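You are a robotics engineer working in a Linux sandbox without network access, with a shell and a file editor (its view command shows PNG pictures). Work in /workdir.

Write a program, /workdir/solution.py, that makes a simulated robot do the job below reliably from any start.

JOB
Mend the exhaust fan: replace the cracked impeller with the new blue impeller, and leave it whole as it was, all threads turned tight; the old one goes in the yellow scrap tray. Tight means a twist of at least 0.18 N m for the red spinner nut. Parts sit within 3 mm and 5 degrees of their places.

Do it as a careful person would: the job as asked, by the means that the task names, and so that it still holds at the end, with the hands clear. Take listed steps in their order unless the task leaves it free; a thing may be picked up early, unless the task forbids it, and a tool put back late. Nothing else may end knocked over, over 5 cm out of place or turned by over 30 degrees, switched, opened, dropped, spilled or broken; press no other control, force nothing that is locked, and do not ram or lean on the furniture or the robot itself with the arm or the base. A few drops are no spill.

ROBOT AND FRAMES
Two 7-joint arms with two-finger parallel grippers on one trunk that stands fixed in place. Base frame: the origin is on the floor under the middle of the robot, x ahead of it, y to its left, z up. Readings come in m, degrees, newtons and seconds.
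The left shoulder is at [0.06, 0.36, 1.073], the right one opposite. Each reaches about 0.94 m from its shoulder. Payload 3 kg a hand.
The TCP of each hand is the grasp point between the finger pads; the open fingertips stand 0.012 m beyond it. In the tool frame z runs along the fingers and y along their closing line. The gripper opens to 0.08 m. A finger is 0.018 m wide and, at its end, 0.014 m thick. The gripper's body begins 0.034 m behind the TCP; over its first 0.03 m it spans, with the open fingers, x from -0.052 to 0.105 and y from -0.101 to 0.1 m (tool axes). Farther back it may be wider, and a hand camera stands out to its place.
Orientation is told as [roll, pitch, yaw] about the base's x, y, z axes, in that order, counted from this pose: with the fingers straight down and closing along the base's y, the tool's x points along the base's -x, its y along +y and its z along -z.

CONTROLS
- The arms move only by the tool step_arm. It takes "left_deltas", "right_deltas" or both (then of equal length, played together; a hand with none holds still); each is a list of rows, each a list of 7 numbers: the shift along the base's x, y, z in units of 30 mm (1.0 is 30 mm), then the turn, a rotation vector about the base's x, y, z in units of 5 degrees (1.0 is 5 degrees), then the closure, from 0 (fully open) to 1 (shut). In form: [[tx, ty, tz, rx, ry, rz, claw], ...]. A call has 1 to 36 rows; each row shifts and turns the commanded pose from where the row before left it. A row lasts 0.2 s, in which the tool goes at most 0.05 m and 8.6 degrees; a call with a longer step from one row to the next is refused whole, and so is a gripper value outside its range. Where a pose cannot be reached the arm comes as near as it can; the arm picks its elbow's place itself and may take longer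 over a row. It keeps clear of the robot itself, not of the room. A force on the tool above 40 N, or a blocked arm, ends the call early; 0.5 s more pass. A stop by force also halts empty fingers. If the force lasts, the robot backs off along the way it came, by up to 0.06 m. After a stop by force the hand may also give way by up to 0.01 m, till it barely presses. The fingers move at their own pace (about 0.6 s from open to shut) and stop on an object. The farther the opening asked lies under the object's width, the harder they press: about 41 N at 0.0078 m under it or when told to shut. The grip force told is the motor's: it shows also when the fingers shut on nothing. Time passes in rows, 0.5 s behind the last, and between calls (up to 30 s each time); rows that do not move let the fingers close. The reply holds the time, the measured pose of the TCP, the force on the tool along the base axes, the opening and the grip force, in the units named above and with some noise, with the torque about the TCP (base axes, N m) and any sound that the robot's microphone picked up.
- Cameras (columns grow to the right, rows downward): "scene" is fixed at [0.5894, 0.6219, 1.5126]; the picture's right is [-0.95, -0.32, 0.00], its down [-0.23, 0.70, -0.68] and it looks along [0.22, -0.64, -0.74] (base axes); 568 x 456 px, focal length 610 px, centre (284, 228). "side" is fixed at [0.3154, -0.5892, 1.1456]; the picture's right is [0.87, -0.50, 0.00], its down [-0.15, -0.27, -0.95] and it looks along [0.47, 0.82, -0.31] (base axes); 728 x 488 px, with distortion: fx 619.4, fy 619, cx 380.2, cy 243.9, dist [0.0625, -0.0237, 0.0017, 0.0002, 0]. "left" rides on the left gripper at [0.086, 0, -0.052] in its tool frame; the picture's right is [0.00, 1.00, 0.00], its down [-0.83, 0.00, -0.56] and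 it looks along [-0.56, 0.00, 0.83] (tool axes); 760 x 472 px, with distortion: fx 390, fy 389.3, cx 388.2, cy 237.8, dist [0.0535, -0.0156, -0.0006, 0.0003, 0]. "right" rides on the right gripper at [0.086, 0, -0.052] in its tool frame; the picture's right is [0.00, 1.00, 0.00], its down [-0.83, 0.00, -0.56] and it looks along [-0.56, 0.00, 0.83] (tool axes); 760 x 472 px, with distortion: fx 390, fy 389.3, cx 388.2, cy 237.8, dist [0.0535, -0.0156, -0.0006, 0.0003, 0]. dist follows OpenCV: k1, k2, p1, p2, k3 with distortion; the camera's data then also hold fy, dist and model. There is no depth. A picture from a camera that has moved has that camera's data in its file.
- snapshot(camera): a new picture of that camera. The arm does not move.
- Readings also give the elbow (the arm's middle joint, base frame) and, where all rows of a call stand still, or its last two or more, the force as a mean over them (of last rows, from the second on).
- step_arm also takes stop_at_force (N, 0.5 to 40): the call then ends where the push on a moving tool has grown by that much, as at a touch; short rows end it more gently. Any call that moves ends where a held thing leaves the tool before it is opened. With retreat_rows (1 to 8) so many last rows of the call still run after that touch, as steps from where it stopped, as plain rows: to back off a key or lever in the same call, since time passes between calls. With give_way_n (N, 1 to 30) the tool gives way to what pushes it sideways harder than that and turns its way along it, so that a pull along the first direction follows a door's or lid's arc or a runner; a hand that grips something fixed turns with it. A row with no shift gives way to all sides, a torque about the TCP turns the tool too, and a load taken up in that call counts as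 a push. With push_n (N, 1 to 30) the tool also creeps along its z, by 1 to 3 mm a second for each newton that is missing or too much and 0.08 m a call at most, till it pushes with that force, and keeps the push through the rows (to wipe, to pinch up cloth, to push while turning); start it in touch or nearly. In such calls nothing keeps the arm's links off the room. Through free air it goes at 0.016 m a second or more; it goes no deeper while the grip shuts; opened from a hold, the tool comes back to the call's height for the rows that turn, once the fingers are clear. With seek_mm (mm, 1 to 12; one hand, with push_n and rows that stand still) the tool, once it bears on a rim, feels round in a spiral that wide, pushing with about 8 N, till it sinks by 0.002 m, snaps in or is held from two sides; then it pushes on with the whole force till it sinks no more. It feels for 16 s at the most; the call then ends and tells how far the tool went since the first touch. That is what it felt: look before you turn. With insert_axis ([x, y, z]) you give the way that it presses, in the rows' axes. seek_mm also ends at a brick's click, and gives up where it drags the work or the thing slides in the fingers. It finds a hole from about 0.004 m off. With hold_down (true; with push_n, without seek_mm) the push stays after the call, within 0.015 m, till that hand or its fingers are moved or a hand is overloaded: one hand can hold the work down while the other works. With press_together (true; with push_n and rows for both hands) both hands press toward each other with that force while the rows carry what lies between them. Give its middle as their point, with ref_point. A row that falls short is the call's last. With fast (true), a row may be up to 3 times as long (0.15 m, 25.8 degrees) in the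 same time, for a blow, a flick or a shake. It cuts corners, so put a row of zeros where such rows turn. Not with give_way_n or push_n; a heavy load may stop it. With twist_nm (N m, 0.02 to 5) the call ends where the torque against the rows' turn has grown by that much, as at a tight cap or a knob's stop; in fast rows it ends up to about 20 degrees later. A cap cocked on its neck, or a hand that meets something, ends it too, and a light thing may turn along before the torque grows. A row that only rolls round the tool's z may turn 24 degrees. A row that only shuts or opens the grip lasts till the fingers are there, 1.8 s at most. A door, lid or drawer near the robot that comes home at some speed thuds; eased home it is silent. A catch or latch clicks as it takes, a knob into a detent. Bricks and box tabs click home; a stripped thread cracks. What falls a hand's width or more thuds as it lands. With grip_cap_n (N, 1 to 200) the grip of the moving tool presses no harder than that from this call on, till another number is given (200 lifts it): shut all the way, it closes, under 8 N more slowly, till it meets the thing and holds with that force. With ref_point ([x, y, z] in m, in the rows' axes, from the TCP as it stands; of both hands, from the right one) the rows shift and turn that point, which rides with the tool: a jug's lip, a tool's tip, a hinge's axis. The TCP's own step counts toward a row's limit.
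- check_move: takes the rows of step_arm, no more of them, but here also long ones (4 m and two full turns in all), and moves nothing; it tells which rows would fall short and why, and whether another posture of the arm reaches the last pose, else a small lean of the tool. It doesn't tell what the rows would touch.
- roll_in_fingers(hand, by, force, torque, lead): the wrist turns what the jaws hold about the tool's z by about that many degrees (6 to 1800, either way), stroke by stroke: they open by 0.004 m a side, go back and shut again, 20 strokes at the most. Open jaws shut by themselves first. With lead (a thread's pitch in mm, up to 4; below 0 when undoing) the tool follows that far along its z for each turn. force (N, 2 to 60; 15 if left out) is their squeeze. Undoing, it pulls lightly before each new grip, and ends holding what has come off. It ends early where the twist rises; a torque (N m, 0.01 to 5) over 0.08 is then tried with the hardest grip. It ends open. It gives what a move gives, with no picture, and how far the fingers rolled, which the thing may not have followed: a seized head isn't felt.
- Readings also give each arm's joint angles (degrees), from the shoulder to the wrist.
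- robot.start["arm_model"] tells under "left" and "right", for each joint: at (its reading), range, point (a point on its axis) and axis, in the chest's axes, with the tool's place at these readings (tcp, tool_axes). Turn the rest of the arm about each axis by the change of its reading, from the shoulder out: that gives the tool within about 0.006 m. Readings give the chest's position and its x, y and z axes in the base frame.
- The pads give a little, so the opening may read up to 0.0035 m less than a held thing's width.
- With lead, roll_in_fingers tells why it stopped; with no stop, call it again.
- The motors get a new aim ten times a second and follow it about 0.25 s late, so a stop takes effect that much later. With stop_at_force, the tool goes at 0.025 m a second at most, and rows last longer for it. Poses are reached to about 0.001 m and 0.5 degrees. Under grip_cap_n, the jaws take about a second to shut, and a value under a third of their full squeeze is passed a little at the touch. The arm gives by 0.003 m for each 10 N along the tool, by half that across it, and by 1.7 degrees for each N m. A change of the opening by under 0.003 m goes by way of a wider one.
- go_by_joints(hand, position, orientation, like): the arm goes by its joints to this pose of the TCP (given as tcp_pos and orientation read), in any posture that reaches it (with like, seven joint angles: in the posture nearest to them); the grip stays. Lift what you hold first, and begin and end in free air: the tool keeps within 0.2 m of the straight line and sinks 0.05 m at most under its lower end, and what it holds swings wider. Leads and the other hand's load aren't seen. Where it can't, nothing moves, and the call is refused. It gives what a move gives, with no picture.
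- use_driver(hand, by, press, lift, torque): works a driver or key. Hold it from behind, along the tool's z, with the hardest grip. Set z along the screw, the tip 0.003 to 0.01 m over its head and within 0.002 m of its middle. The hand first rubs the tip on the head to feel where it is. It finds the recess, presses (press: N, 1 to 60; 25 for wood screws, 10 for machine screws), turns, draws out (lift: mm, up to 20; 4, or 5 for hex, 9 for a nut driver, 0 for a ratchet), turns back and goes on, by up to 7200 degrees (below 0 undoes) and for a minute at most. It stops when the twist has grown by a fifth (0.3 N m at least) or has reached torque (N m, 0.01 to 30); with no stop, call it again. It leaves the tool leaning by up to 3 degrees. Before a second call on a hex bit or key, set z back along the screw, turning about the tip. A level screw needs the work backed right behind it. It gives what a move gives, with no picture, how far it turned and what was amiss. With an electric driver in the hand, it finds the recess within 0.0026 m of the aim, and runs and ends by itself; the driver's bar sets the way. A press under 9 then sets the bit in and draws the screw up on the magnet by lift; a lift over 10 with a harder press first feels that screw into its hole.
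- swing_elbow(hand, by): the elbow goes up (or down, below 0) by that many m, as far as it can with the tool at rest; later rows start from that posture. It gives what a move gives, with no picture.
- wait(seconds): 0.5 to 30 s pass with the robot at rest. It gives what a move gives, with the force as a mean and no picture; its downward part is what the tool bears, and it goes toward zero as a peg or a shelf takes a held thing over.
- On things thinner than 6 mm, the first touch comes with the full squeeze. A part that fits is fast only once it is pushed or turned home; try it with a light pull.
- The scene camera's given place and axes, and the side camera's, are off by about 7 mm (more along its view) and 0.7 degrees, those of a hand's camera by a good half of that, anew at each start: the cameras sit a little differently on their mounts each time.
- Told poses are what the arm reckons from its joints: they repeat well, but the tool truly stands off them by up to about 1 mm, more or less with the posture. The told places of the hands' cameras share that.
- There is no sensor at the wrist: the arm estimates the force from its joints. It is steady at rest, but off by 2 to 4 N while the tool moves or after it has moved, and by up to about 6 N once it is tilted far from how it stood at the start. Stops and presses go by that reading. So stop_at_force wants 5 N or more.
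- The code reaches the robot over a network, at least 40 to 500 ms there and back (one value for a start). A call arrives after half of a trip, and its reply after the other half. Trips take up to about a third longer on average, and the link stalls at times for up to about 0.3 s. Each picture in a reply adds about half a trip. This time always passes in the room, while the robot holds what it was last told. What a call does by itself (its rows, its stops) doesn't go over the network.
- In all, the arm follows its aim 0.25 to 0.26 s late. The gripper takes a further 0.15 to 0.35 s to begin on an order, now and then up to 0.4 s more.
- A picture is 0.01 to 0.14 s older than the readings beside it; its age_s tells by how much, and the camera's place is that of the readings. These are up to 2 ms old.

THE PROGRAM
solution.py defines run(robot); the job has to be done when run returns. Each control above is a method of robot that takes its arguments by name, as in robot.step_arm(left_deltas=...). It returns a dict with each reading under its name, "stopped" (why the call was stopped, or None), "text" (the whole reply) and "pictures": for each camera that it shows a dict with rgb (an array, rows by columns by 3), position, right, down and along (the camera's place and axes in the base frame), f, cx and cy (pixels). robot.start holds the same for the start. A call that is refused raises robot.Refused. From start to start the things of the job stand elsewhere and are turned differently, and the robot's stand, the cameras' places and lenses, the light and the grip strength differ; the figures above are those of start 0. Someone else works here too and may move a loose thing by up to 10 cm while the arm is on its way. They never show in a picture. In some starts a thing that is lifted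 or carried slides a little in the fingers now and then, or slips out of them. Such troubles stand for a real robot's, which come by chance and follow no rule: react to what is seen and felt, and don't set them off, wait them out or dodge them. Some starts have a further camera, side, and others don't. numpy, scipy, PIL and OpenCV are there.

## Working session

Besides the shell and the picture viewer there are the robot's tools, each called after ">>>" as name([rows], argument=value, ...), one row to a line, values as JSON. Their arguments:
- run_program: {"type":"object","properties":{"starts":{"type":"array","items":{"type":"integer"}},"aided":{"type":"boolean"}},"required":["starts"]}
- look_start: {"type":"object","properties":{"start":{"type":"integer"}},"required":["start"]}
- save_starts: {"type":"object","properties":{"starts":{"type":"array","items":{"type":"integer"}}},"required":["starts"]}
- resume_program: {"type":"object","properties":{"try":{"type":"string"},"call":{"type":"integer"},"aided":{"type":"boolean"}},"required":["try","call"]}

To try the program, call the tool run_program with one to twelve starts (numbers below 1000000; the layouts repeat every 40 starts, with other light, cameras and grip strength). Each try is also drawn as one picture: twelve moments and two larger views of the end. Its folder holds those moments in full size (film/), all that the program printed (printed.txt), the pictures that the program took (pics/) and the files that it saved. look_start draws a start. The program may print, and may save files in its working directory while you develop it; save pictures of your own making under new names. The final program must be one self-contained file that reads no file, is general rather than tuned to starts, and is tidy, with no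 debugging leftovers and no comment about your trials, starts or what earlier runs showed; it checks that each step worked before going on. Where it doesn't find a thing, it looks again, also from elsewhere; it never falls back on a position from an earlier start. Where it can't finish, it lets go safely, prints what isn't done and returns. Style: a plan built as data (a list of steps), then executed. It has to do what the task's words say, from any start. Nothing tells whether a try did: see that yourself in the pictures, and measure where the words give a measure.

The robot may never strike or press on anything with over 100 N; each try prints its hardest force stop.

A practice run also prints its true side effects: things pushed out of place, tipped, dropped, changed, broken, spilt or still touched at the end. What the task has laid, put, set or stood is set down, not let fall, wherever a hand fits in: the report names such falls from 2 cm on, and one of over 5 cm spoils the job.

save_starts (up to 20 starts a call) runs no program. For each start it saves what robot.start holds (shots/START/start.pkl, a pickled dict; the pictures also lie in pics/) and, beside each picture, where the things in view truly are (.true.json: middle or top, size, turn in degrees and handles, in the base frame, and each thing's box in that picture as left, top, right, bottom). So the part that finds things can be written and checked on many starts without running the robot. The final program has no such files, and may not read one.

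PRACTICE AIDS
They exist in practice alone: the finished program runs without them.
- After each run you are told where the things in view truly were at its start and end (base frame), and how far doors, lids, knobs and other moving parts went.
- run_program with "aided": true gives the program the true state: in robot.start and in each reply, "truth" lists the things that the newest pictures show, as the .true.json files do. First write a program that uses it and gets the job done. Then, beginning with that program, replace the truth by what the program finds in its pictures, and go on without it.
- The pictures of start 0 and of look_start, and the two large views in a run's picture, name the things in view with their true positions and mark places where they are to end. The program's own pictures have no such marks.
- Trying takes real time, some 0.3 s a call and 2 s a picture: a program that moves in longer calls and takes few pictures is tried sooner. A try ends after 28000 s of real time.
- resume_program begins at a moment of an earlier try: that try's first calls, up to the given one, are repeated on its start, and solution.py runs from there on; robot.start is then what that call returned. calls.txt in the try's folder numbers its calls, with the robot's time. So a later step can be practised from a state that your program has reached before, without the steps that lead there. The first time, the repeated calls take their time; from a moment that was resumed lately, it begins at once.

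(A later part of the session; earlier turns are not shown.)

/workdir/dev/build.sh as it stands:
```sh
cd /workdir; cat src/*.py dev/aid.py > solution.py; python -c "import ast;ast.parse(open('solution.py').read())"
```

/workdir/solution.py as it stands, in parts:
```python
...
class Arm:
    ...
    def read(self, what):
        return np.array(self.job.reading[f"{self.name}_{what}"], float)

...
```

```bash
cd /workdir; cat src/50_arm.py src/60_job.py
```

```text
# ---------------------------------------------------------------------------- the arms

FINGERS_DOWN = np.diag([-1.0, 1.0, -1.0])
OPENING, TIP, FINGER_HALF = 0.08, 0.012, 0.009
WRIST_BACK, WRIST_OFFSET, WRIST_RADIUS, STRETCH_LIMIT = 0.207, 0.088, 0.07, 0.71
HAND_POINTS = np.array(
    [[x, y, z] for x in (-0.025, 0.025) for y in np.linspace(-0.101, 0.101, 9) for z in (-0.034, -0.065, -0.095)]
    + [[-0.052, y, z] for y in (-0.025, 0.025) for z in (-0.034, -0.095)]
    + [[x, y, z] for x in (0.06, 0.085, 0.11) for y in (-0.025, 0.025) for z in (-0.049, -0.095)]
    + [0.06 * level(a) - 0.12 * UP for a in range(0, 360, 45)])


def tool_axes(heading, lean):
    """Fingers down, turned by `heading` and tipped forward by `lean` about their closing line."""
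    return turn_z(heading) @ Rotation.from_euler("y", -lean, degrees=True).as_matrix() @ FINGERS_DOWN


def tip_depth(lean):
    """How far the lowest corner of a finger is under the TCP."""
    return TIP * np.cos(np.radians(lean)) + FINGER_HALF * abs(np.sin(np.radians(lean)))


class Arm:
    """One arm, moved by TCP position, heading and lean."""

    def __init__(self, job, name):
        self.job, self.name = job, name
        self.side = 1 if name == "left" else -1
        self.shoulder = np.array([0.06, 0.36 * self.side, 1.073])
        self.rest = self.shoulder + [0.39, 0, 0]
        self.mount = np.zeros(6)
        self.closure = 0.0
        self.held = None        # the part in the fingers
        self.over_foot = 0.0    # how high the TCP is over that part's foot

    def read(self, what):
        return np.array(self.job.reading[f"{self.name}_{what}"], float)

    @property
    def pos(self):
        return self.read("tcp_pos")

    @property
    def axes(self):
        return Rotation.from_euler("xyz", self.read("orientation"), degrees=True).as_matrix() @ FINGERS_DOWN

    @property
    def heading(self):
        middle = -75 * self.side
        return middle + wrap(np.degrees(np.arctan2(-self.axes[0, 1], self.axes[1, 1])) - middle)

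    @property
    def lean(self):
        return float(np.degrees(np.arcsin(self.axes[:, 2] @ level(self.heading))))

    def outward(self, point):
        return float(np.degrees(np.arctan2(point[1] - self.shoulder[1], point[0] - self.shoulder[0])))

    def wrist(self, point, heading=0.0, lean=0.0):
        """Where the middle of the wrist is with the TCP at a point."""
        along = tool_axes(heading, lean)[:, 2]
        span = point - WRIST_BACK * along - self.shoulder
        sideways = span - along * (span @ along)
        return self.shoulder + span - WRIST_OFFSET * sideways / np.linalg.norm(sideways)

    def stretch(self, point, heading=0.0, lean=0.0):
        return float(np.linalg.norm(self.wrist(point, heading, lean) - self.shoulder))

    def reaches(self, point, heading=0.0, lean=0.0):
        return self.stretch(point, heading, lean) <= STRETCH_LIMIT

    # Rows for step_arm.

    def row(self, shift=np.zeros(3), turn=np.zeros(3)):
        return [*map(float, shift / 0.03), *map(float, turn / 5), self.closure]

    def pause(self, rows):
        return [self.row()] * rows

    def line(self, offset, step=0.002):
        count = max(1, int(np.ceil(np.linalg.norm(offset) / step)))
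        return [self.row(offset / count)] * count

    def spin(self, angle, step=23.5):
        count = max(1, int(np.ceil(abs(angle) / step)))
        return [self.row(turn=angle / count * UP)] * count

    def jaws(self, gap):
        self.closure = float(np.clip(1 - gap / OPENING, 0, 1))
        return self.pause(1)

    def path(self, stops, step):
        """Straight lines from the present pose through (position, heading, lean) stops."""
        rows, axes = [], self.axes
        last = np.r_[self.pos, self.heading, self.lean]
        for goal in (np.r_[stop] for stop in stops):
            count = int(np.ceil(max(np.linalg.norm((goal - last)[:3]) / step, np.hypot(*(goal - last)[3:]) / 7, 1e-6)))
            for between in np.linspace(last, goal, count + 1)[1:]:
                turn = Rotation.from_matrix(tool_axes(*between[3:]) @ axes.T).as_rotvec(degrees=True)
                turn *= 8.5 / max(8.5, np.linalg.norm(turn))
                rows.append(self.row((goal - last)[:3] / count, turn))
                axes = Rotation.from_rotvec(turn, degrees=True).as_matrix() @ axes
            last = goal
        return rows

    # Moves.

    def play(self, rows, **guards):
        """Plays rows; tells why they were stopped, or None."""
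        for first in range(0, len(rows), 36):
            self.job.reading = self.job.robot.step_arm(**{f"{self.name}_deltas": rows[first:first + 36]}, **guards)
            stopped = self.job.reading["stopped"]
            if self.held and (self.read("finger_gap") < 0.6 * self.held.width or "left the tool" in (stopped or "")):
                lost, self.held = self.held, None
                self.job.places[lost] = at_height(self.pos, self.job.places[lost][2])
                raise Trouble(f"the {lost.name} slipped out of the fingers")
            if stopped:
                return stopped
        return None

    def go(self, pos, heading=None, lean=None, via=(), step=0.04, within=0.004):
        """Moves through free air and makes sure that the hand got there."""
        goal = (pos, self.heading if heading is None else heading, self.lean if lean is None else lean)
        for stops in ([*via, goal], [goal], [goal]):
            if self.play(self.path(stops, step) + self.pause(1)):
                raise Trouble(f"the {self.name} arm was stopped: {self.job.reading['stopped']}")
            if np.linalg.norm(self.pos - pos) <= within:
                return
        if np.linalg.norm(self.pos - pos) > 0.005:
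            raise Trouble(f"the {self.name} arm does not get to {np.round(pos, 3)}")

    def travel(self, pos, heading, lean, height, **how):
        """Up to `height`, across, and down to the goal."""
        start = at_height(self.pos, max(height, self.pos[2]))
        self.go(pos, heading, lean, [(start, self.heading, self.lean),
                                     (at_height(pos, max(height, pos[2])), heading, lean)], **how)

    def lower_to(self, z, force=7):
        """Sinks gently to a height; tells whether something was met on the way."""
        return bool(self.play(self.line((z - self.pos[2]) * UP), stop_at_force=force))

    def open_to(self, gap):
        self.held = None
        self.play(self.jaws(gap))

    def check_grip(self, part):
        gap = float(self.read("finger_gap"))
        if not part.width - 0.004 < gap < part.width + 0.002:
            raise Trouble(f"the fingers did not close on the {part.name} (gap {gap:.3f} m)")

    def clasp(self, part):
        """Shuts the fingers on a part, and eases the arm over to where a fixed part has drawn it."""
        before, line = self.pos, self.axes[:, 1]
        self.play(self.jaws(0) + self.pause(1))
        self.check_grip(part)
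        drawn = line @ (self.pos - before)
        if abs(drawn) > 0.0008:
            self.play(self.line(drawn * line))
        self.held = part

    def look(self):
        return View(self.job.snapshot(self.name), self.mount)


# ---------------------------------------------------------------------------- finding and carrying

# `grip` is how high over a part's foot the fingertips stand when they take it.
Part = namedtuple("Part", "name width grip")
GRILLE = Part("grille", KNOB_WIDTH, GRILLE_DEPTH + 0.001)
NUT = Part("spinner nut", NUT_WIDTH, 0.0015)
OLD_IMPELLER = Part("cracked impeller", HUB_WIDTH, 0.02)
NEW_IMPELLER = Part("new impeller", HUB_WIDTH, 0.02)
TRAY = Part("scrap tray", 2 * TRAY_HALF, 0.0)
Block = namedtuple("Block", "low high")
Carry = namedtuple("Carry", "arm lean headings over_foot")
HOVER = 0.07


class Workplace:
    """What is known of the fan and the things around it, and how they are found and carried."""

    def __init__(self, robot):
        self.robot, self.reading = robot, robot.start
        self.left, self.right = self.arms = Arm(self, "left"), Arm(self, "right")
        self.face = None        # pose of the grille's face on the fan
        self.axis = {}          # the fan's axis as each arm reckons it
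        self.blocks = {}        # what a hand has to keep clear of
        self.places = {}        # where each thing's foot was last seen, set down or lost
        self.refuges = {}       # where each thing can be set down in need

    def snapshot(self, camera):
        return self.robot.snapshot(camera=camera)["pictures"][camera]

    def height(self, level_of_fan):
        return self.face.pos[2] + level_of_fan

    def on_axis(self, arm, z):
        return at_height(self.axis[arm], z)

    def nearer_arm(self, point):
        return min(self.arms, key=lambda arm: arm.stretch(point))

    def retire(self, arm):
        if np.linalg.norm(arm.pos - arm.rest) > 0.02:
            arm.travel(arm.rest, 0, 0, self.height(0.13) if self.face else arm.pos[2])

    def approach(self, arm, pos, heading, lean, **how):
        """Clears the other arm away and brings this one to a pose from above."""
        self.retire(self.right if arm is self.left else self.left)
        near = apart(arm.pos, pos) < 0.02 and abs(arm.heading - heading) < 10
        arm.travel(pos, heading, lean, pos[2] if near or not self.face else self.height(0.13), **how)

    def look_from(self, arm, pos, heading):
        """A picture with the TCP at a place, or as near it as the arm gets."""
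        while not arm.reaches(pos, heading):
            pos = pos - 0.005 * level(arm.outward(pos))
        self.approach(arm, pos, heading, 0)
        return arm.look()

    def supports(self, point):
        """The heights on which a thing can stand at a place."""
        if apart(point, self.face.pos) < 0.008:
            return [self.height(level_of_fan) for level_of_fan in (HUB_TOP - HUB_HEIGHT, HUB_TOP, SHAFT_TOP)]
        in_tray = TRAY in self.places and apart(point, self.places[TRAY]) < TRAY_HALF
        return [self.height(TABLE) + TRAY_FLOOR * in_tray, self.height(FLANGE)]

    def see(self, part, view, near, half):
        """The pose of a thing's foot, if a picture shows it within `half` of a place."""
        if part is TRAY:
            rim = find_tray(view, at_height(near, self.height(TABLE) + TRAY_HEIGHT), half)
            return rim and Pose(rim.pos - (TRAY_HEIGHT - TRAY_FLOOR) * UP, rim.axes)
        if part is GRILLE:
            face = (measure_grille(view, near + GRILLE_DEPTH * UP, half, 0.012)
                    or measure_grille(view, at_height(near, self.height(0.02)), half, 0.09))
            return face and Pose(face.pos - GRILLE_DEPTH * UP, face.axes)
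        if part is NUT:
            point, over_foot = find_nut(view, near, half), NUT_MIDDLE
        else:
            heights = self.height(TABLE) + HUB_HEIGHT + np.arange(0, 0.085, 0.007)
            point = find_hub(view, near, half, heights, is_blue if part is NEW_IMPELLER else is_brown)
            over_foot = HUB_HEIGHT
        if point is None:
            return None
        support = min(self.supports(point), key=lambda z: abs(z + over_foot - point[2]))
        if abs(support + over_foot - point[2]) < 0.007:
            point = view.along_ray(point, support + over_foot)
        return Pose(point - over_foot * UP, np.eye(3))

    def search(self, part, places, arm=None):
        """Looks around each place in turn, then at each from other sides: the pose of the thing's foot, or None."""
        for swing in (0, 55, -55):
            for near in places:
                looker = arm or self.nearer_arm(near)
                heading = looker.outward(near) + swing
                over = at_height(near, max(self.height(0.14), near[2] + 0.17))
                found = self.see(part, self.look_from(looker, over - 0.04 * level(heading), heading), near, 0.16)
                if found:
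                    self.places[part] = found.pos
                    dev("found", part.name, found.pos, yaw_of(found), tilt_of(found), truth_of(part))
                    return found
        return None

    def locate(self, part, first_side=1, arm=None):
        """Finds a thing where it last was, or else around the fan."""
        around = [at_height(self.face.pos + [x, y * first_side, 0], self.height(TABLE))
                  for x, y in ((0.02, 0.16), (0.02, -0.16), (-0.06, 0))]
        known = [place[part] for place in (self.places, self.refuges) if part in place]
        found = self.search(part, known, arm) or self.search(part, around, arm)
        if not found:
            raise Trouble(f"the {part.name} is not in sight")
        return found

    def clearance(self, arm, pos, heading, lean):
        points = np.vstack([pos + HAND_POINTS @ tool_axes(heading, lean).T, arm.wrist(pos, heading, lean)])
        radii = np.r_[np.zeros(len(HAND_POINTS)), WRIST_RADIUS]
        gaps = [np.linalg.norm(np.clip(points, low, high) - points, axis=1) for low, high in self.blocks.values()]
        return np.min(np.array(gaps + [points[:, 2] - self.height(TABLE)]) - radii)

    def best_heading(self, arm, pos, lean, headings=None):
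        """The cost of the handiest heading for working at a point, and that heading, or None."""
        outward = arm.outward(pos)
        options = []
        for heading in headings or outward + arm.side * np.arange(-190, 101, 10):
            if all(arm.reaches(pos + rise * UP, heading, lean) for rise in (0, HOVER, 0.13)):
                gap = self.clearance(arm, pos, heading, lean)
                if gap > 0.005:
                    options.append((abs(heading - outward) / 15 + 400 * max(0, 0.025 - gap), float(heading)))
        return min(options, default=None)

    def plan_carry(self, part, feet, arms=None, headings=None, leans=range(-36, 37, 4)):
        """An arm, one lean and a heading for each place of the part's foot that keep the hand clear, or None."""
        options = []
        for arm in arms or self.arms:
            for lean in leans:
                for higher in (0, 0.002, 0.004) if part.width == HUB_WIDTH else (0,):
                    over_foot = part.grip + higher + tip_depth(lean)
                    found = [self.best_heading(arm, foot + over_foot * UP, lean, choice)
                             for foot, choice in zip(feet, headings or [None] * len(feet))]
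                    if all(found):
                        cost = abs(lean) + 2000 * higher + sum(cost for cost, _ in found)
                        options.append((cost, Carry(arm, lean, [heading for _, heading in found], over_foot)))
        return min(options, key=lambda option: option[0])[1] if options else None

    def reach_around(self, part, carry, foot, look_again=True):
        """Brings the open fingers down around a part, after a last look from just above it."""
        dev("carry", part.name, carry.arm.name, carry.lean, np.round(carry.headings), carry.over_foot)
        arm, heading = carry.arm, carry.headings[0]
        arm.open_to(part.width + 0.024)
        self.approach(arm, foot + (carry.over_foot + HOVER) * UP, heading, carry.lean)
        if look_again:
            found = self.see(part, arm.look(), foot, 0.03)
            dev("again", found and found.pos, truth_of(part))
            if not found or apart(found.pos, foot) > 0.012:
                raise Trouble(f"the {part.name} is no longer where it was seen")
            foot = found.pos
            if part is GRILLE:
                heading += wrap(yaw_of(found) - heading, 90)
        grip = foot + carry.over_foot * UP
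        arm.go(grip + 0.022 * UP, heading, carry.lean, within=0.0008)
        touched = arm.lower_to(grip[2] - 0.003 * (part is GRILLE))
        if touched and arm.pos[2] > grip[2] + 0.005:
            raise Trouble(f"the fingers met something over the {part.name}")
        arm.go(at_height(grip, arm.pos[2] + 0.001 * touched), heading, carry.lean, within=0.0008)
        self.places[part] = foot
        arm.over_foot = carry.over_foot

    def set_down(self, arm, foot, heading, height, early=0.013):
        """Carries the held part to a place, lowers it till it stands, lets go and rises."""
        part, grip = arm.held, foot + arm.over_foot * UP
        arm.travel(grip + (early + 0.007) * UP, heading, arm.lean, height, step=0.03)
        if not arm.lower_to(grip[2] - 0.012):
            raise Trouble(f"nothing bears the {part.name} there")
        dev("set down", part.name, arm.pos - grip)
        if arm.pos[2] > grip[2] + early:
            raise Trouble(f"something is in the way under the {part.name}")
        self.places[part] = foot
        arm.open_to(part.width + 0.016)
        arm.go(arm.pos + HOVER * UP)

    def carry_height(self, arm, *feet):
        """A TCP height at which the held part passes over the fan and the places of its foot."""
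        tops = [self.height(FLANGE) + (NUT_HEIGHT if "nut" in self.blocks else 0), self.height(SHAFT_TOP)]
        if arm.held is GRILLE:
            tops.append(self.refuges[GRILLE][2] + 0.028)
        return max(tops + [foot[2] for foot in feet]) + 0.018 + arm.over_foot

    def move(self, part, foot, goal):
        """Takes a round part and sets it down elsewhere."""
        carry = self.plan_carry(part, [foot, goal])
        if not carry:
            raise Trouble(f"no hand gets at the {part.name}")
        self.reach_around(part, carry, foot)
        carry.arm.clasp(part)
        self.set_down(carry.arm, goal, carry.headings[1], self.carry_height(carry.arm, foot, goal))

    def let_go(self):
        """Sets down whatever is held and lifts the hands off the work."""
        for arm in self.arms:
            with suppress(Trouble, self.robot.Refused):
                if arm.held:
                    refuge = self.refuges[arm.held]
                    self.set_down(arm, refuge, arm.heading, self.carry_height(arm, refuge), early=0.035)
            with suppress(Trouble, self.robot.Refused):
                if arm.held:
                    arm.lower_to(self.height(TABLE))
            with suppress(Trouble, self.robot.Refused):
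                if self.face and arm.pos[2] < self.height(0.13):
                    arm.open_to(max(0.04, float(arm.read("finger_gap")) + 0.014))
                    arm.go(at_height(arm.pos, min(arm.pos[2] + HOVER, self.height(0.14))))
```

```bash
cd /workdir; cat src/70_steps.py src/90_run.py dev/aid.py
```

```text
# ---------------------------------------------------------------------------- the job

WORK_MIDDLE = np.array([0.70, 0.0, 0.83])
STROKE = 235
NUT_AJAR = NUT_WIDTH + 0.012
OVER_HUB = 0.003
CHECK_NM = TIGHT_NM + 0.03


class Job(Workplace):
    """The steps of the job.  Each checks its result, and can begin anew after a trouble."""

    def __init__(self, robot):
        super().__init__(robot)
        self.seat = None        # the grille's face on the fan as the hand that holds it sees it
        self.nut_arm = None
        self.nut_state = "tight"
        self.thread = 0.0       # how far the nut had to be turned to come off

    # Looking around.

    def overviews(self):
        pictures = self.robot.start["pictures"]
        for camera in sorted(pictures, key=lambda name: name not in ("left", "right")):
            yield View(pictures[camera])
        for arm in self.arms:
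            for y in (0.15, -0.05):
                yield self.look_from(arm, np.array([0.55, y * arm.side, 1.12]), 0)
        self.clear_hands()
        yield View(self.snapshot("scene"))

    def find_fan(self):
        best, self.face = (0.3, None), None
        for view in self.overviews():
            best = max(best, spot_grille(view, WORK_MIDDLE, 0.3, 0.03, 0.002), key=lambda match: match[0])
            if best[0] > 0.5:
                break
        self.face = best[1]
        if not self.face:
            raise Trouble("the grille is not in sight")

    def sight_grille(self, arm):
        """Three views of the grille from different sides, each with the pose that it shows."""
        sightings = []
        for swing in (-65, 0, 65):
            heading = arm.outward(self.face.pos) + swing * arm.side
            view = self.look_from(arm, self.face.pos + 0.125 * UP - 0.04 * level(heading), heading)
            pose = measure_grille(view, self.face.pos, 0.05, 0.035)
            if not pose:
                raise Trouble("the grille does not show where it was spotted")
            sightings.append((view, pose))
        return sightings

    def calibrate_cameras(self):
        """Fits each hand camera's mount to the grille, whose height the nearer arm feels."""
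        self.nut_arm = self.nearer_arm(self.face.pos)
        sightings = {}
        for arm in sorted(self.arms, key=lambda arm: arm is self.nut_arm):
            arm.mount = np.zeros(6)
            sightings[arm] = self.sight_grille(arm)
            _, self.face = calibrate(sightings[arm])
        arm = self.nut_arm
        self.approach(arm, self.face.pos + (TIP + 0.03) * UP, yaw_of(self.face), 0)
        if not arm.lower_to(self.face.pos[2] + TIP - 0.03):
            raise Trouble("the fingertips do not meet the grille")
        felt = arm.pos[2] - TIP
        arm.go(arm.pos + 0.04 * UP)
        for arm, views in sightings.items():
            arm.mount, self.face = calibrate(views, felt)
            self.axis[arm] = self.face.pos
            dev("calib", arm.name, self.face.pos - FAN, yaw_of(self.face))
        half = GRILLE_HALF * np.abs(self.face.axes[0]).sum()
        self.blocks["fan"] = Block(at_height(self.face.pos - half, 0), self.face.pos + [half, half, FLANGE])
        self.places[GRILLE] = self.face.pos - GRILLE_DEPTH * UP

    def find_parking(self):
        """Finds a bare patch of the bench, left of the fan, that takes the grille."""
        arm = self.left
        for height, aside in ((0.29, 0.53), (0.34, 0.58), (0.25, 0.46)):
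            views = [self.look_from(arm, self.face.pos + [x, aside + y, height], 0)
                     for x, y in ((-0.12, -0.11), (-0.04, 0), (-0.11, 0.11))]
            bare, places = find_bench(views, self.face.pos + [0.05, aside, 0.03], 0.1)
            cell = places[1, 0, 0] - places[0, 0, 0]
            margin = cv2.distanceTransform(np.pad(bare, 1), cv2.DIST_C, 3)[1:-1, 1:-1] * cell - GRILLE_HALF
            worth = np.minimum(margin, 0.028) - 0.1 * np.linalg.norm(places - arm.shoulder, axis=-1)
            best = np.unravel_index(np.where(margin > 0.012, worth, -1).argmax(), worth.shape)
            dev("parking", places[best] - FAN, margin[best])
            if margin[best] > 0.012:
                labels = cv2.connectedComponents(cv2.morphologyEx(bare, cv2.MORPH_OPEN, np.ones((15, 15), np.uint8)))[1]
                top = labels == labels[best]
                corner = places[int(np.percentile(top.argmax(0)[top.any(0)], 25)),
                                int(np.percentile(top.argmax(1)[top.any(1)], 25))]
                self.blocks["bench"] = Block(at_height(corner, 0), corner + [1, 1, 0])
                self.refuges[GRILLE] = places[best]
                dev("bench", corner - FAN)
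                return
        raise Trouble("no free place for the grille is in sight")

    # The grille.

    def take_grille(self, foot, yaw, look_again=True):
        """Grips the grille by its knob in a way that serves both on the fan and on the bench."""
        feet = [foot, self.face.pos - GRILLE_DEPTH * UP, self.refuges[GRILLE]]
        for turns in ((0,), (-90, 90)):
            headings = [[wrap(yaw, 90) + turn for turn in turns], [yaw_of(self.face)], [0.0]]
            carry = self.plan_carry(GRILLE, feet, [self.left], headings, range(0, 33, 4))
            if carry:
                self.reach_around(GRILLE, carry, foot, look_again)
                self.left.clasp(GRILLE)
                return
        raise Trouble("no hand gets at the grille")

    def held_grille(self):
        arm = self.left
        expected = Pose(arm.pos - (arm.over_foot - GRILLE_DEPTH) * UP, turn_z(arm.heading))
        return measure_held_grille(arm.look(), expected)

    def park_grille(self):
        arm, parking = self.left, self.refuges[GRILLE]
        if arm.play(arm.line(0.016 * UP), stop_at_force=30):
            arm.held = None
            raise Trouble("the grille does not come off")
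        self.set_down(arm, parking, 0, self.carry_height(arm))
        found = self.see(GRILLE, arm.look(), parking, 0.02)
        if not found or tilt_of(found) > 3:
            raise Trouble("the grille does not lie on the bench")
        self.places[GRILLE] = self.refuges[GRILLE] = found.pos

    def take_grille_off(self):
        if self.seat:
            found = self.locate(GRILLE, arm=self.left)
            self.take_grille(found.pos, yaw_of(found))
        else:
            self.take_grille(self.on_axis(self.left, self.height(-GRILLE_DEPTH)), yaw_of(self.face), False)
            self.seat = self.held_grille() or Pose(self.on_axis(self.left, self.height(0)), self.face.axes)
            dev("seat", self.seat.pos - FAN, yaw_of(self.seat), tilt_of(self.seat))
        self.park_grille()

    def grille_is_home(self, found):
        face = found.pos + GRILLE_DEPTH * UP
        return (np.abs(face - self.axis[self.left]).max() < 0.0025 and tilt_of(found) < 1.5
                and abs(wrap(yaw_of(found) - yaw_of(self.face), 90)) < 2)

    def put_grille_on(self):
        arm = self.left
        found = self.locate(GRILLE, arm=arm)
        if self.grille_is_home(found):
            return
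        self.take_grille(found.pos, yaw_of(found))
        if tilt_of(found) > 2.5:
            self.park_grille()
            self.take_grille(self.places[GRILLE], 0)
        over = self.seat.pos + (arm.over_foot - GRILLE_DEPTH + 0.03) * UP
        near_fan = apart(found.pos, over) < 0.02
        arm.travel(over, yaw_of(self.seat), arm.lean, over[2] if near_fan else self.carry_height(arm), step=0.03)
        held = self.held_grille()
        if not held or tilt_of(held) > 2.5:
            raise Trouble("the grille hangs askew in the fingers")
        home = arm.pos + self.seat.pos - held.pos
        dev("held", held.pos - arm.pos, yaw_of(held), tilt_of(held))
        arm.go(home + 0.016 * UP, arm.heading + wrap(yaw_of(self.seat) - yaw_of(held), 90), within=0.0006)
        self.places[GRILLE] = self.face.pos - GRILLE_DEPTH * UP
        arm.lower_to(home[2] - 0.006, 15)
        dev("pressed", arm.pos - home, extra(self.reading))
        if arm.pos[2] > home[2] + 0.002:
            arm.play(arm.pause(3), push_n=20, seek_mm=4, insert_axis=[0, 0, -1])
            dev("seek", arm.pos - home, extra(self.reading))
        arm.open_to(KNOB_WIDTH + 0.016)
        arm.go(arm.pos + HOVER * UP)
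        found = self.locate(GRILLE, arm=arm)
        if not self.grille_is_home(found):
            raise Trouble("the grille does not sit on the fan")

    # The spinner nut.

    def stroke_range(self):
        """The headings between which the wrist turns the nut; undoing goes from the first to the second."""
        middle = self.nut_arm.outward(self.face.pos) - 20 * self.nut_arm.side
        return middle - STROKE / 2, middle + STROKE / 2

    def nut_grip(self):
        """The TCP's place for turning the seated nut."""
        return self.on_axis(self.nut_arm, self.height(HUB_TOP) + OVER_HUB + TIP)

    def feel_nut(self, centre):
        """Grips the nut along two lines at right angles: its middle, with the fingers ajar around it."""
        arm, start = self.nut_arm, self.nut_arm.heading
        for heading in (start, start - 90):
            arm.go(centre, heading, 0, within=0.0008)
            arm.clasp(NUT)
            line = level(heading + 90)
            centre = centre + line * (line @ (arm.pos - centre))
            arm.open_to(NUT_AJAR)
        return centre

    def nut_lifts(self, rows):
        """Plays rows that end with the nut gripped, pulls lightly and tells whether it comes along."""
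        arm, before = self.nut_arm, self.nut_arm.pos[2]
        if arm.play(rows + arm.line(0.0046 * UP, 0.005) + arm.pause(1)):
            raise Trouble(f"the wrist was stopped at the nut: {self.reading['stopped']}")
        arm.check_grip(NUT)
        dev2("pull", arm.pos[2] - before, arm.read("wrist_force"), arm.read("finger_force"))
        return arm.pos[2] - before > 0.0027

    def unscrew_nut(self):
        arm = self.nut_arm
        carry = Carry(arm, 0, [arm.outward(self.face.pos) + 45], OVER_HUB + TIP)
        self.reach_around(NUT, carry, self.on_axis(arm, self.height(HUB_TOP)), False)
        self.axis[arm] = at_height(self.feel_nut(self.nut_grip()), self.height(0))
        dev("axis", self.axis[arm] - FAN)
        arm.go(self.nut_grip(), self.stroke_range()[0], 0, within=0.0008)
        rows = []
        for strokes in range(1, 21):
            if self.nut_lifts(rows + arm.jaws(0) + arm.spin(STROKE)):
                self.thread, self.nut_state = max(self.thread, strokes * STROKE), "off"
                arm.held, arm.over_foot = NUT, NUT.grip + TIP
                dev("strokes", strokes)
                return
            follow = STROKE / 360 * NUT_PITCH * (strokes > 2)
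            rows = arm.line((follow - 0.0046) * UP, 0.005) + arm.jaws(NUT_AJAR) + arm.spin(-STROKE)
        raise Trouble("the nut does not come off")

    def park_nut(self):
        """Sets the nut on the corner of the housing's flange that is nearest its arm."""
        arm = self.nut_arm
        corners = placed(self.face, np.array([[x, y, FLANGE] for x in (-FLANGE_CORNER, FLANGE_CORNER)
                                              for y in (-FLANGE_CORNER, FLANGE_CORNER)]))
        corner = self.refuges[NUT] = min(corners, key=lambda c: apart(c, arm.shoulder))
        if arm.held:
            self.set_down(arm, corner, arm.outward(corner) + 45, self.carry_height(arm) - 0.004)
        else:
            self.move(NUT, self.locate(NUT).pos, corner)
            self.approach(arm, corner + (NUT.grip + TIP + HOVER) * UP, arm.outward(corner) + 45, 0)
        found = self.see(NUT, arm.look(), corner, 0.012)
        dev("nut parked", found and found.pos, truth_of(NUT))
        if not found:
            raise Trouble("the nut does not stand on the flange")
        self.blocks["nut"] = Block(at_height(corner - NUT_WIDTH / 2, 0),
                                   corner + [NUT_WIDTH / 2, NUT_WIDTH / 2, NUT_HEIGHT])

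    def start_nut(self):
        """Takes the nut from the flange, feels it onto the shaft and turns it into the thread."""
        arm, corner = self.nut_arm, self.refuges[NUT]
        outward = arm.outward(self.face.pos)
        self.blocks.pop("nut", None)
        if np.linalg.norm(self.places[NUT] - corner) > 0.006:
            self.park_nut()
            self.blocks.pop("nut")
        self.places[NUT] = self.face.pos
        self.reach_around(NUT, Carry(arm, 0, [outward + 45], NUT.grip + TIP), corner)
        arm.clasp(NUT)
        arm.open_to(NUT_AJAR)
        arm.go(arm.pos, outward - 45, 0, within=0.0008)
        arm.clasp(NUT)
        on_tip = self.on_axis(arm, self.height(SHAFT_TOP) + arm.over_foot)
        arm.travel(on_tip + 0.012 * UP, outward + 60, 0, on_tip[2] + 0.014, step=0.02, within=0.0006)
        arm.play(arm.pause(3), push_n=8, seek_mm=4)
        dev("seek", arm.pos - on_tip, extra(self.reading))
        if apart(arm.pos, on_tip) > 0.0025:
            raise Trouble("the nut did not find the shaft")
        self.nut_state, self.places[NUT] = "started", self.on_axis(arm, self.height(SHAFT_TOP))
        arm.play(arm.spin(-150, 8), push_n=5, twist_nm=0.25)
        dev("first", arm.pos - on_tip, self.reading["stopped"])
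        arm.open_to(NUT_AJAR)
        arm.go(self.nut_grip() + 0.001 * UP, within=0.0008)

    def turn_nut(self, angle, step, twist):
        """One tightening stroke: how far the wrist went, and whether the twist rose by `twist`."""
        arm = self.nut_arm
        start = min(self.stroke_range()[1], arm.heading + angle + 6)
        arm.play(arm.jaws(NUT_AJAR) + arm.spin(start - arm.heading) + arm.spin(-6, 3) + arm.jaws(0))
        arm.check_grip(NUT)
        start = arm.heading
        stopped = arm.play(arm.spin(-angle, step), twist_nm=twist)
        dev2("turn", start - arm.heading, arm.pos - self.nut_grip(), arm.read("wrist_force"), (stopped or "")[30:60], extra(self.reading)[1:])
        if stopped and "torque" not in stopped:
            raise Trouble(f"the wrist was stopped at the nut: {stopped}")
        return start - arm.heading, bool(stopped)

    def screw_nut_on(self):
        arm = self.nut_arm
        if self.nut_state == "started":
            self.unscrew_nut()
            self.park_nut()
        self.start_nut()
        turned, rises = 150.0, 0
        while rises < 3:
            if turned > self.thread + 5 * STROKE:
                raise Trouble("the nut does not get tight")
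            if rises:
                angle, rose = self.turn_nut(42, 6, CHECK_NM)
            else:
                angle, rose = self.turn_nut(STROKE - 6, 23.5, CHECK_NM + 0.02)
            turned, rises = turned + angle, rises + 1 if rose else 0
        dev("turned", turned, self.thread)
        if turned < self.thread - 2 * STROKE:
            raise Trouble("the nut binds before it is down")
        self.nut_state = "tight"
        arm.open_to(NUT_AJAR)
        arm.go(arm.pos + HOVER * UP)
        print(f"The nut held against a twist of {CHECK_NM:.2f} N m.")

    # The impellers.

    def impeller_seat(self, arm=None):
        return at_height(self.axis[arm] if arm else self.face.pos, self.height(HUB_TOP) - HUB_HEIGHT)

    def scrap_old_impeller(self):
        tray = self.refuges[OLD_IMPELLER] = self.locate(TRAY, first_side=-1).pos
        loose = OLD_IMPELLER in self.places and self.search(OLD_IMPELLER, [self.places[OLD_IMPELLER], tray])
        on_shaft = not loose or np.linalg.norm(loose.pos - self.impeller_seat()) < 0.008
        carry = self.plan_carry(OLD_IMPELLER, [self.impeller_seat() if on_shaft else loose.pos, tray])
        if not carry:
            raise Trouble("no hand gets the cracked impeller to the tray")
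        arm, heading = carry.arm, carry.headings[1]
        self.reach_around(OLD_IMPELLER, carry, self.impeller_seat(arm) if on_shaft else loose.pos, not on_shaft)
        arm.clasp(OLD_IMPELLER)
        if arm.play(arm.line(0.044 * UP, 0.005), stop_at_force=20):
            arm.held = None
            raise Trouble("the cracked impeller does not come free")
        height = self.carry_height(arm, self.places[OLD_IMPELLER])
        arm.travel(at_height(tray, height), heading, carry.lean, height, step=0.03)
        found = self.see(TRAY, arm.look(), tray, 0.11)
        dev("tray again", found and found.pos, truth_of(TRAY))
        if not found or apart(found.pos, tray) > 0.012:
            tray = self.refuges[OLD_IMPELLER] = self.locate(TRAY, first_side=-1, arm=arm).pos
            _, heading = self.best_heading(arm, tray + arm.over_foot * UP, carry.lean) or (0, heading)
            arm.go(arm.pos, lean=carry.lean)
        self.set_down(arm, tray, heading, height)
        found = self.see(TRAY, arm.look(), tray, 0.11) or self.locate(TRAY, first_side=-1)
        dev("tray after", found and found.pos, truth_of(TRAY))
        if np.abs((tray - found.pos) @ found.axes).max() > 0.022:
            raise Trouble("the cracked impeller is not in the tray")

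    def fit_new_impeller(self):
        foot = self.locate(NEW_IMPELLER).pos
        seat, table = self.impeller_seat(), self.height(TABLE)
        if np.linalg.norm(foot - seat) < 0.005:
            return
        carry = abs(foot[2] - table) < 0.001 and self.plan_carry(NEW_IMPELLER, [foot, seat])
        if not carry:
            beside = at_height(seat + [-0.03, 0.165 * np.sign(foot[1] - seat[1]), 0], table)
            self.move(NEW_IMPELLER, foot, self.refuges.setdefault(NEW_IMPELLER, beside))
            foot = self.locate(NEW_IMPELLER).pos
            carry = self.plan_carry(NEW_IMPELLER, [foot, seat])
            if not carry:
                raise Trouble("no hand gets the new impeller to the shaft")
        arm, self.refuges[NEW_IMPELLER] = carry.arm, foot
        self.reach_around(NEW_IMPELLER, carry, foot)
        arm.clasp(NEW_IMPELLER)
        home = self.impeller_seat(arm) + arm.over_foot * UP
        over = at_height(home, self.height(SHAFT_TOP) + 0.014 + arm.over_foot)
        for spiral in (5, 9):
            arm.travel(over, carry.headings[1], carry.lean, self.carry_height(arm), step=0.03, within=0.0008)
            arm.play(arm.pause(3), push_n=8, seek_mm=spiral, insert_axis=[0, 0, -1])
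            dev("seek", arm.pos - home, extra(self.reading))
            if arm.pos[2] < home[2] + 0.012:
                break
        else:
            raise Trouble("the new impeller does not go down the shaft")
        self.places[NEW_IMPELLER] = seat
        arm.open_to(HUB_WIDTH + 0.016)
        arm.go(arm.pos + HOVER * UP)
        found = self.see(NEW_IMPELLER, arm.look(), seat, 0.01)
        dev("fitted", found and found.pos, truth_of(NEW_IMPELLER))
        if found and abs(found.pos[2] - seat[2]) > 0.003:
            raise Trouble("the new impeller is not down on its seat")

    def clear_hands(self):
        for arm in self.arms:
            self.retire(arm)


Step = namedtuple("Step", "name action tries")
PLAN = [
    Step("find the fan", Job.find_fan, 2),
    Step("line the hand cameras up on the grille", Job.calibrate_cameras, 3),
    Step("find a free place for the grille", Job.find_parking, 2),
    Step("take the grille off", Job.take_grille_off, 5),
    Step("unscrew the spinner nut", Job.unscrew_nut, 3),
    Step("set the nut aside", Job.park_nut, 5),
    Step("put the cracked impeller in the scrap tray", Job.scrap_old_impeller, 5),
    Step("fit the new impeller", Job.fit_new_impeller, 5),
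    Step("screw the nut on and tighten it", Job.screw_nut_on, 5),
    Step("put the grille on", Job.put_grille_on, 5),
    Step("clear the hands", Job.clear_hands, 2),
]


def carry_out(job, step):
    """Tries a step till it has worked; tells whether it did."""
    for _ in range(step.tries):
        dev("==", step.name, job.reading["t"])
        try:
            step.action(job)
            return True
        except (Trouble, job.robot.Refused) as trouble:
            print(f"Could not {step.name}: {trouble}.")
            dev("!!", trouble, job.left.pos, job.right.pos, extra(job.reading)); debug_pictures(job)
            job.let_go()
    return False


def run(robot):
    job = Job(robot)
    for index, step in enumerate(PLAN):
        if not carry_out(job, step):
            with suppress(Trouble, robot.Refused):
                job.clear_hands()
            print("Not done:", "; ".join(left.name for left in PLAN[index:]))
            return
    print("The fan is mended.")

# ---- development aids
import json
TRUE, LOG = {}, open("log.txt", "w")
FAN = np.zeros(3)
def fmt(a):
    if isinstance(a, np.ndarray): return np.array2string(a, precision=4, suppress_small=True, separator=",").replace(" ", "")
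    if isinstance(a, (float, np.floating)): return f"{a:.4f}"
    return str(a)
def dev(*a): print(*map(fmt, a), file=LOG, flush=True)
def dev2(*a): dev("  .", *a)
def extra(r): return [x.replace("; the commanded pose is now the measured one", "").replace("stopped in row", "").replace("tool went since the first touch", "")[:90] for x in r["text"].split("\n") if not x.startswith(("left", "right", "chest", "t:"))]
def note(r):
    for t in r.get("truth", []): TRUE[t["name"]] = t
def hub_axis(name):
    t = TRUE[name]; return at_height(np.array(t["centre"]) - 0.0022 * level(t["yaw"]), t["foot_top_z"][1])
SHOTS = []
def _snapshot(self, camera):
    r = self.robot.snapshot(camera=camera); note(r)
    SHOTS.append(dict(camera=camera, truth=r.get("truth"), mount=getattr(self, camera).mount.tolist() if camera in ("left", "right") else None,
                      tcp=self.reading.get(camera + "_tcp_pos"), ori=self.reading.get(camera + "_orientation"), gap=self.reading.get(camera + "_finger_gap"), step=STEP[0]))
    json.dump(SHOTS, open("shots.json", "w"))
    return r["pictures"][camera]
Job.snapshot = _snapshot
STEP = [""]
_dev = dev
def dev(*a):
    if a[0] == "==": STEP[0] = a[1]
    _dev(*a)
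def truth_of(part):
    for n, t in TRUE.items():
        if part.name.split()[-1] in n and part.name.split()[0] in n and "centre" in t:
            c = hub_axis(n) if "impeller" in n else np.array(t["centre"])
            return "true " + fmt(at_height(c, t["foot_top_z"][0])) + f" {t['yaw']:.0f} {t['tilt']}"
    return ""
def debug_pictures(job):
    job.snapshot("scene")
    dev("   ", *(truth_of(p) for p in (GRILLE, NUT, OLD_IMPELLER, NEW_IMPELLER, TRAY)))
_init = Job.__init__
def _new(self, robot):
    _init(self, robot); note(robot.start)
    if TRUE: FAN[:] = at_height(TRUE["white grille"]["centre"], 0.8325)
Job.__init__ = _new
```

```bash
cd /workdir; sh dev/build.sh; python3 -c "import ast;ast.parse(open('solution.py').read())"; python3 -c "import solution" ; rm -f log.txt; ls runs | tail -3
```

```text
018_start5
018_start6
018_start7
```

>>> run_program(starts=[2,8], aided=true)

```text
start 2: the program ran to its end; ended at 430 s after 169 calls; force stops 1, the hardest at 40 N; side effects: none; picture: runs/019_start2/film.png
truly, at the start (base frame, m): new blue impeller middle [0.799, 0.149, 0.756], turned 116.0 degrees; red spinner nut middle [0.735, 0.01, 0.815], turned -90.0 degrees; white grille middle [0.735, 0.01, 0.822], turned -90.0 degrees; cracked impeller middle [0.735, 0.008, 0.79], turned -90.0 degrees; scrap top [0.745, -0.165, 0.744], turned -90.0 degrees; kitchen scale tare button middle [0.774, 0.415, 0.899], slid to -0.0 (shut 0.0, open 0.002); white outlet module middle [0.69, -0.33, 0.754], turned -90.0 degrees; yellow scrap tray middle [0.745, -0.165, 0.752], turned -90.0 degrees; white switch module middle [0.69, -0.399, 0.756], turned -90.0 degrees; speed knob middle [0.8, -0.305, 0.749], turned -90.0 degrees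; kitchen scale middle [0.86, 0.47, 0.889], turned -90.0 degrees; black fuse module middle [0.69, -0.456, 0.758], turned -90.0 degrees
truly, at the end (base frame, m): new blue impeller middle [0.737, 0.012, 0.79], turned 34.0 degrees; red spinner nut middle [0.735, 0.01, 0.815], turned 145.0 degrees; white grille middle [0.735, 0.01, 0.822], turned -90.0 degrees; cracked impeller middle [0.745, -0.164, 0.76], turned -5.0 degrees; scrap top [0.745, -0.165, 0.744], turned -90.0 degrees; white switch module middle [0.69, -0.399, 0.756], turned -90.0 degrees; white outlet module middle [0.69, -0.33, 0.754], turned -90.0 degrees; black fuse module middle [0.69, -0.456, 0.758], turned -90.0 degrees; white switch module middle [0.69, -0.513, 0.756], turned -90.0 degrees
truly, parts that move: kitchen scale tare button slides from 0 (shut) to 2 (open) mm: -0 at the start, -0 to -0 on the way, -0 at the end; right test bench drawer slides from 0 (shut) to 385 (open) mm: 0 at the start, 0 to 0 on the way, 0 at the end; red test button slides from 0 (shut) to 4 (open) mm: -0 at the start, -0 to -0 on the way, -0 at the end; tester power switch slides from 0 (shut) to 18 (open) mm: 0 at the start, 0 to 0 on the way, 0 at the end; tester needle turns from 0 (shut) to 95 (open) degrees: 0 at the start, 0 to 0 on the way, 0 at the end
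Could not take the grille off: the fingers did not close on the grille (gap 0.051 m).
The nut held against a twist of 0.21 N m.
The fan is mended.

start 8: the program ran to its end; ended at 259 s after 99 calls; force stops 0; side effects: none; picture: runs/019_start8/film.png
truly, at the start (base frame, m): new blue impeller middle [0.851, 0.042, 0.756], turned -103.0 degrees; red spinner nut middle [0.685, -0.14, 0.815], turned -90.0 degrees; white grille middle [0.685, -0.14, 0.822], turned -90.0 degrees; cracked impeller middle [0.685, -0.142, 0.79], turned -90.0 degrees; scrap top [0.695, -0.315, 0.744], turned -90.0 degrees; kitchen scale tare button middle [0.724, 0.265, 0.899], slid to -0.0 (shut 0.0, open 0.002); white outlet module middle [0.64, -0.48, 0.754], turned -90.0 degrees; yellow scrap tray middle [0.695, -0.315, 0.752], turned -90.0 degrees; kitchen scale middle [0.81, 0.32, 0.889], turned -90.0 degrees; white switch module middle [0.64, -0.549, 0.756], turned -90.0 degrees; speed knob middle [0.75, -0.455, 0.749], turned -90.0 degrees; black fuse module middle [0.64, -0.606, 0.758], turned -90.0 degrees; white switch module middle [0.64, -0.663, 0.756], turned -90.0 degrees
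truly, at the end (base frame, m): new blue impeller middle [0.851, 0.042, 0.756], turned -103.0 degrees; red spinner nut middle [0.632, -0.191, 0.816], turned 6.0 degrees; white grille middle [0.734, 0.51, 0.902], turned -90.0 degrees; cracked impeller middle [0.696, -0.314, 0.76], turned -37.0 degrees; scrap top [0.695, -0.315, 0.744], turned -90.0 degrees; kitchen scale tare button middle [0.724, 0.265, 0.899], slid to -0.0 (shut 0.0, open 0.002); white outlet module middle [0.64, -0.48, 0.754], turned -90.0 degrees; kitchen scale middle [0.81, 0.32, 0.889], turned -90.0 degrees; yellow scrap tray middle [0.695, -0.315, 0.752], turned -90.0 degrees; white switch module middle [0.64, -0.549, 0.756], turned -90.0 degrees; black fuse module middle [0.64, -0.606, 0.758], turned -90.0 degrees
truly, parts that move: kitchen scale tare button slides from 0 (shut) to 2 (open) mm: -0 at the start, -0 to -0 on the way, -0 at the end; right test bench drawer slides from 0 (shut) to 385 (open) mm: 0 at the start, 0 to 0 on the way, 0 at the end; red test button slides from 0 (shut) to 4 (open) mm: -0 at the start, -0 to -0 on the way, -0 at the end; tester power switch slides from 0 (shut) to 18 (open) mm: 0 at the start, 0 to 0 on the way, 0 at the end; tester needle turns from 0 (shut) to 95 (open) degrees: 0 at the start, 0 to 0 on the way, 0 at the end; heat knob turns from 0 (shut) to 270 (open) degrees: 0 at the start, 0 to 0 on the way, 0 at the end
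Could not fit the new impeller: no hand gets at the new impeller.
Could not fit the new impeller: no hand gets at the new impeller.
Could not fit the new impeller: no hand gets at the new impeller.
Could not fit the new impeller: no hand gets at the new impeller.
Could not fit the new impeller: no hand gets at the new impeller.
Not done: fit the new impeller; screw the nut on and tighten it; put the grille on; clear the hands
```

```bash
cd /workdir; cat runs/019_start2/log.txt | cut -c1-260; echo; cat runs/019_start8/log.txt | grep -v "^  \." | cut -c1-260
```

```text
== find the fan 0.0000
== line the hand cameras up on the grille 0.0000
calib right [-0.0007,-0.0005,0.0003] -0.0541
calib left [0.0009,-0.0008,0.0003] 0.1291
== find a free place for the grille 43.1000
parking [0.0434,0.6567,0.0473] 0.0285
bench [-0.0616,0.2697,0.0473]
== take the grille off 51.3000
carry grille left 4 [0.,0.,0.] 0.0461
!! the fingers did not close on the grille (gap 0.051 m) [0.7359,0.0092,0.8458] [0.4494,-0.3594,1.0739] ['stops so far: 1, the hardest at 40 N', ' 1 (left hand): the force on the tool passed its limit at 40 N (the readings are from afte']
    true [0.735,0.01,0.8] -90 0 true [0.735,0.01,0.806] -90 0 true [0.735,0.0102,0.774] -90 0 true [0.8,0.147,0.74] 116 0 true [0.745,-0.165,0.74] -90 0
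== take the grille off 74.1000
carry grille left 4 [0.,0.,0.] 0.0461
seat [0.001,-0.0001,0.0008] 0.0792 0.2449
set down grille [-0.0007,-0.0003,-0.0003]
== unscrew the spinner nut 99.0000
carry spinner nut left 0 [18.] 0.0150
axis [0.0002,-0.0007,0.0003]
  . pull 0.0006 [2.7,-1.7,-9.8] 34.2
  . pull -0.0003 [2.8,-5.3,-9.2] 34.1
  . pull 0.0012 [3.3,-2.9,-7.2] 33.6
  . pull 0.0004 [2.5,-2.2,-7.3] 34.
  . pull 0.0003 [2.4,-2.8,-7.8] 33.8
  . pull 0.0011 [2.,-1.,-8.7] 34.6
  . pull 0.0003 [3.6,-2.6,-7.1] 34.3
  . pull 0.0002 [4.2,-2.,-8.2] 34.
  . pull 0.0012 [2.4,-3.2,-7.] 33.8
  . pull 0.0048 [0.5,-1.1,-0.9] 34.2
strokes 10
== set the nut aside 190.4000
set down spinner nut [0.0003,-0.0002,-0.0003]
nut parked [0.6854,0.0614,0.8073] true [0.684,0.062,0.806] 51 0
== put the cracked impeller in the scrap tray 199.0000
found scrap tray [0.7419,-0.1648,0.7443] 0.0000 0.0000 true [0.745,-0.165,0.74] -90 0
carry cracked impeller right 0 [-11.,66.] 0.0320
tray again [0.7439,-0.1668,0.7443] true [0.745,-0.165,0.74] -90 0
set down cracked impeller [0.0012,0.0001,0.003]
tray after [0.7439,-0.1648,0.7443] true [0.745,-0.165,0.74] -90 0
== fit the new impeller 232.0000
found new impeller [0.8003,0.1465,0.7403] 0.0000 0.0000 true [0.8,0.147,0.74] 116 0
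carry new impeller left 0 [54.,-27.] 0.0320
again [0.8003,0.1469,0.7403] true [0.8,0.147,0.74] 116 0
seek [0.,-0.0002,0.] ['the left : [-0.0006, 0.0005, 0.0]', 'stops so far: 1, the hardest at 40 N', ' 3 (left hand): it sank and bears again, or is held from two sides']
fitted [0.7358,0.0099,0.7743] true [0.7352,0.0108,0.774] 34 0
== screw the nut on and tighten it 272.1000
carry spinner nut left 0 [18.] 0.0135
again [0.6852,0.0613,0.8073] true [0.684,0.062,0.806] 51 0
seek [-0.0003,-0.0001,-0.0012] ['the left : [0.0, 0.0, -0.0001]', 'stops so far: 1, the hardest at 40 N', ' 3 (left hand): it sank and bears again, or is held from two sides']
first [-0.0001,0.0002,-0.0017] None
  . turn 229.4010 [-0.0001,0.0003,0.0002] [4.6,1.2,0.8]  []
  . turn 228.7002 [-0.0002,0.0003,-0.0004] [0.8,-0.8,-0.5]  []
  . turn 229.0991 [0.,0.0003,0.0013] [0.,1.8,-1.]  []
  . turn 229.4005 [-0.0003,0.0002,0.001] [-2.,1.6,-0.6]  []
  . turn 229.6005 [-0.0001,-0.,0.0003] [-3.8,2.,1.2]  []
  . turn 229.4997 [-0.0006,0.0001,0.0001] [-1.9,-0.6,1.]  []
  . turn 229.2998 [-0.0006,0.0001,0.] [-5.8,3.9,0.7]  []
  . turn 229.4012 [-0.0003,0.0002,-0.0002] [-5.4,1.9,-2.9]  []
  . turn 181.7005 [-0.0002,0.0001,-0.0001] [-1.2,0.4,-0.2]  the torque grew by the amount [' 10 (left hand): the torque grew by the amount asked']
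  . turn 3.5000 [-0.0003,0.0003,-0.0004] [1.4,0.8,-0.1] the torque grew by the amount  [' 2 (left hand): the torque grew by the amount asked']
  . turn 12.6003 [-0.0003,0.0001,-0.0002] [2.8,0.4,0.1] the torque grew by the amount  [' 3 (left hand): the torque grew by the amount asked']
turned 2182.2030 2350
== put the grille on 390.2000
found grille [0.7771,0.6664,0.8803] -0.1583 0.2135 true [0.776,0.667,0.88] -90 0
carry grille left 4 [-0.,0.,0.] 0.0461
again [0.777,0.6668,0.8801] true [0.776,0.667,0.88] -90 0
held [0.,0.001,-0.0118] 0.2937 0.2614
pressed [0.0001,0.0001,0.0003] ['heard: snap', 'stops so far: 1, the hardest at 40 N']
found grille [0.7359,0.0094,0.8001] 0.1345 0.2245 true [0.735,0.01,0.8] -90 0
== clear the hands 425.6000

== find the fan 0.0000
== line the hand cameras up on the grille 0.0000
calib left [-0.,-0.0011,0.0002] -0.1071
calib right [0.0002,0.0003,0.0002] -0.0208
== find a free place for the grille 43.6000
parking [0.0487,0.6488,0.0502] 0.0285
bench [-0.0608,0.2693,0.0502]
== take the grille off 53.0000
carry grille left 4 [-0.,-0.,0.] 0.0461
seat [0.0001,-0.0007,0.0006] -0.0702 0.1025
set down grille [-0.0008,0.0009,-0.0039]
== unscrew the spinner nut 90.0000
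carry spinner nut right 0 [64.] 0.0150
axis [0.,-0.0002,0.0002]
strokes 10
== set the nut aside 179.5000
set down spinner nut [-0.0009,0.0012,0.]
nut parked [0.6321,-0.19,0.8072] true [0.632,-0.191,0.806] 6 0
== put the cracked impeller in the scrap tray 189.1000
found scrap tray [0.6932,-0.3137,0.7442] 0.0000 0.0000 true [0.695,-0.315,0.74] -90 0
carry cracked impeller right 0 [19.,64.] 0.0320
tray again [0.6952,-0.3137,0.7442] true [0.695,-0.315,0.74] -90 0
set down cracked impeller [0.0006,0.0006,-0.0002]
tray after [0.6952,-0.3137,0.7442] true [0.695,-0.315,0.74] -90 0
== fit the new impeller 216.5000
found new impeller [0.8515,0.0431,0.7402] 0.0000 0.0000 true [0.8515,0.0441,0.74] -103 0
!! no hand gets at the new impeller [0.67,0.0392,0.9733] [0.4502,-0.3605,1.0727] []
    true [0.734,0.51,0.88] -90 0 true [0.632,-0.191,0.806] 6 0 true [0.6942,-0.3127,0.744] -37 0 true [0.8515,0.0441,0.74] -103 0 true [0.695,-0.315,0.74] -90 0
== fit the new impeller 223.7000
found new impeller [0.8515,0.0428,0.7402] 0.0000 0.0000 true [0.8515,0.0441,0.74] -103 0
!! no hand gets at the new impeller [0.7913,0.0676,0.9725] [0.4503,-0.3604,1.0727] []
    true [0.734,0.51,0.88] -90 0 true [0.632,-0.191,0.806] 6 0 true [0.6942,-0.3127,0.744] -37 0 true [0.8515,0.0441,0.74] -103 0 true [0.695,-0.315,0.74] -90 0
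== fit the new impeller 229.7000
found new impeller [0.8515,0.0428,0.7402] 0.0000 0.0000 true [0.8515,0.0441,0.74] -103 0
!! no hand gets at the new impeller [0.7912,0.0663,0.9721] [0.4502,-0.3604,1.0727] []
    true [0.734,0.51,0.88] -90 0 true [0.632,-0.191,0.806] 6 0 true [0.6942,-0.3127,0.744] -37 0 true [0.8515,0.0441,0.74] -103 0 true [0.695,-0.315,0.74] -90 0
== fit the new impeller 236.1000
found new impeller [0.8519,0.0424,0.7402] 0.0000 0.0000 true [0.8515,0.0441,0.74] -103 0
!! no hand gets at the new impeller [0.7915,0.0675,0.9735] [0.4502,-0.3603,1.0727] []
    true [0.734,0.51,0.88] -90 0 true [0.632,-0.191,0.806] 6 0 true [0.6942,-0.3127,0.744] -37 0 true [0.8515,0.0441,0.74] -103 0 true [0.695,-0.315,0.74] -90 0
== fit the new impeller 243.0000
found new impeller [0.8516,0.0427,0.7402] 0.0000 0.0000 true [0.8515,0.0441,0.74] -103 0
!! no hand gets at the new impeller [0.7912,0.0663,0.9724] [0.4502,-0.3603,1.0727] []
    true [0.734,0.51,0.88] -90 0 true [0.632,-0.191,0.806] 6 0 true [0.6942,-0.3127,0.744] -37 0 true [0.8515,0.0441,0.74] -103 0 true [0.695,-0.315,0.74] -90 0
```

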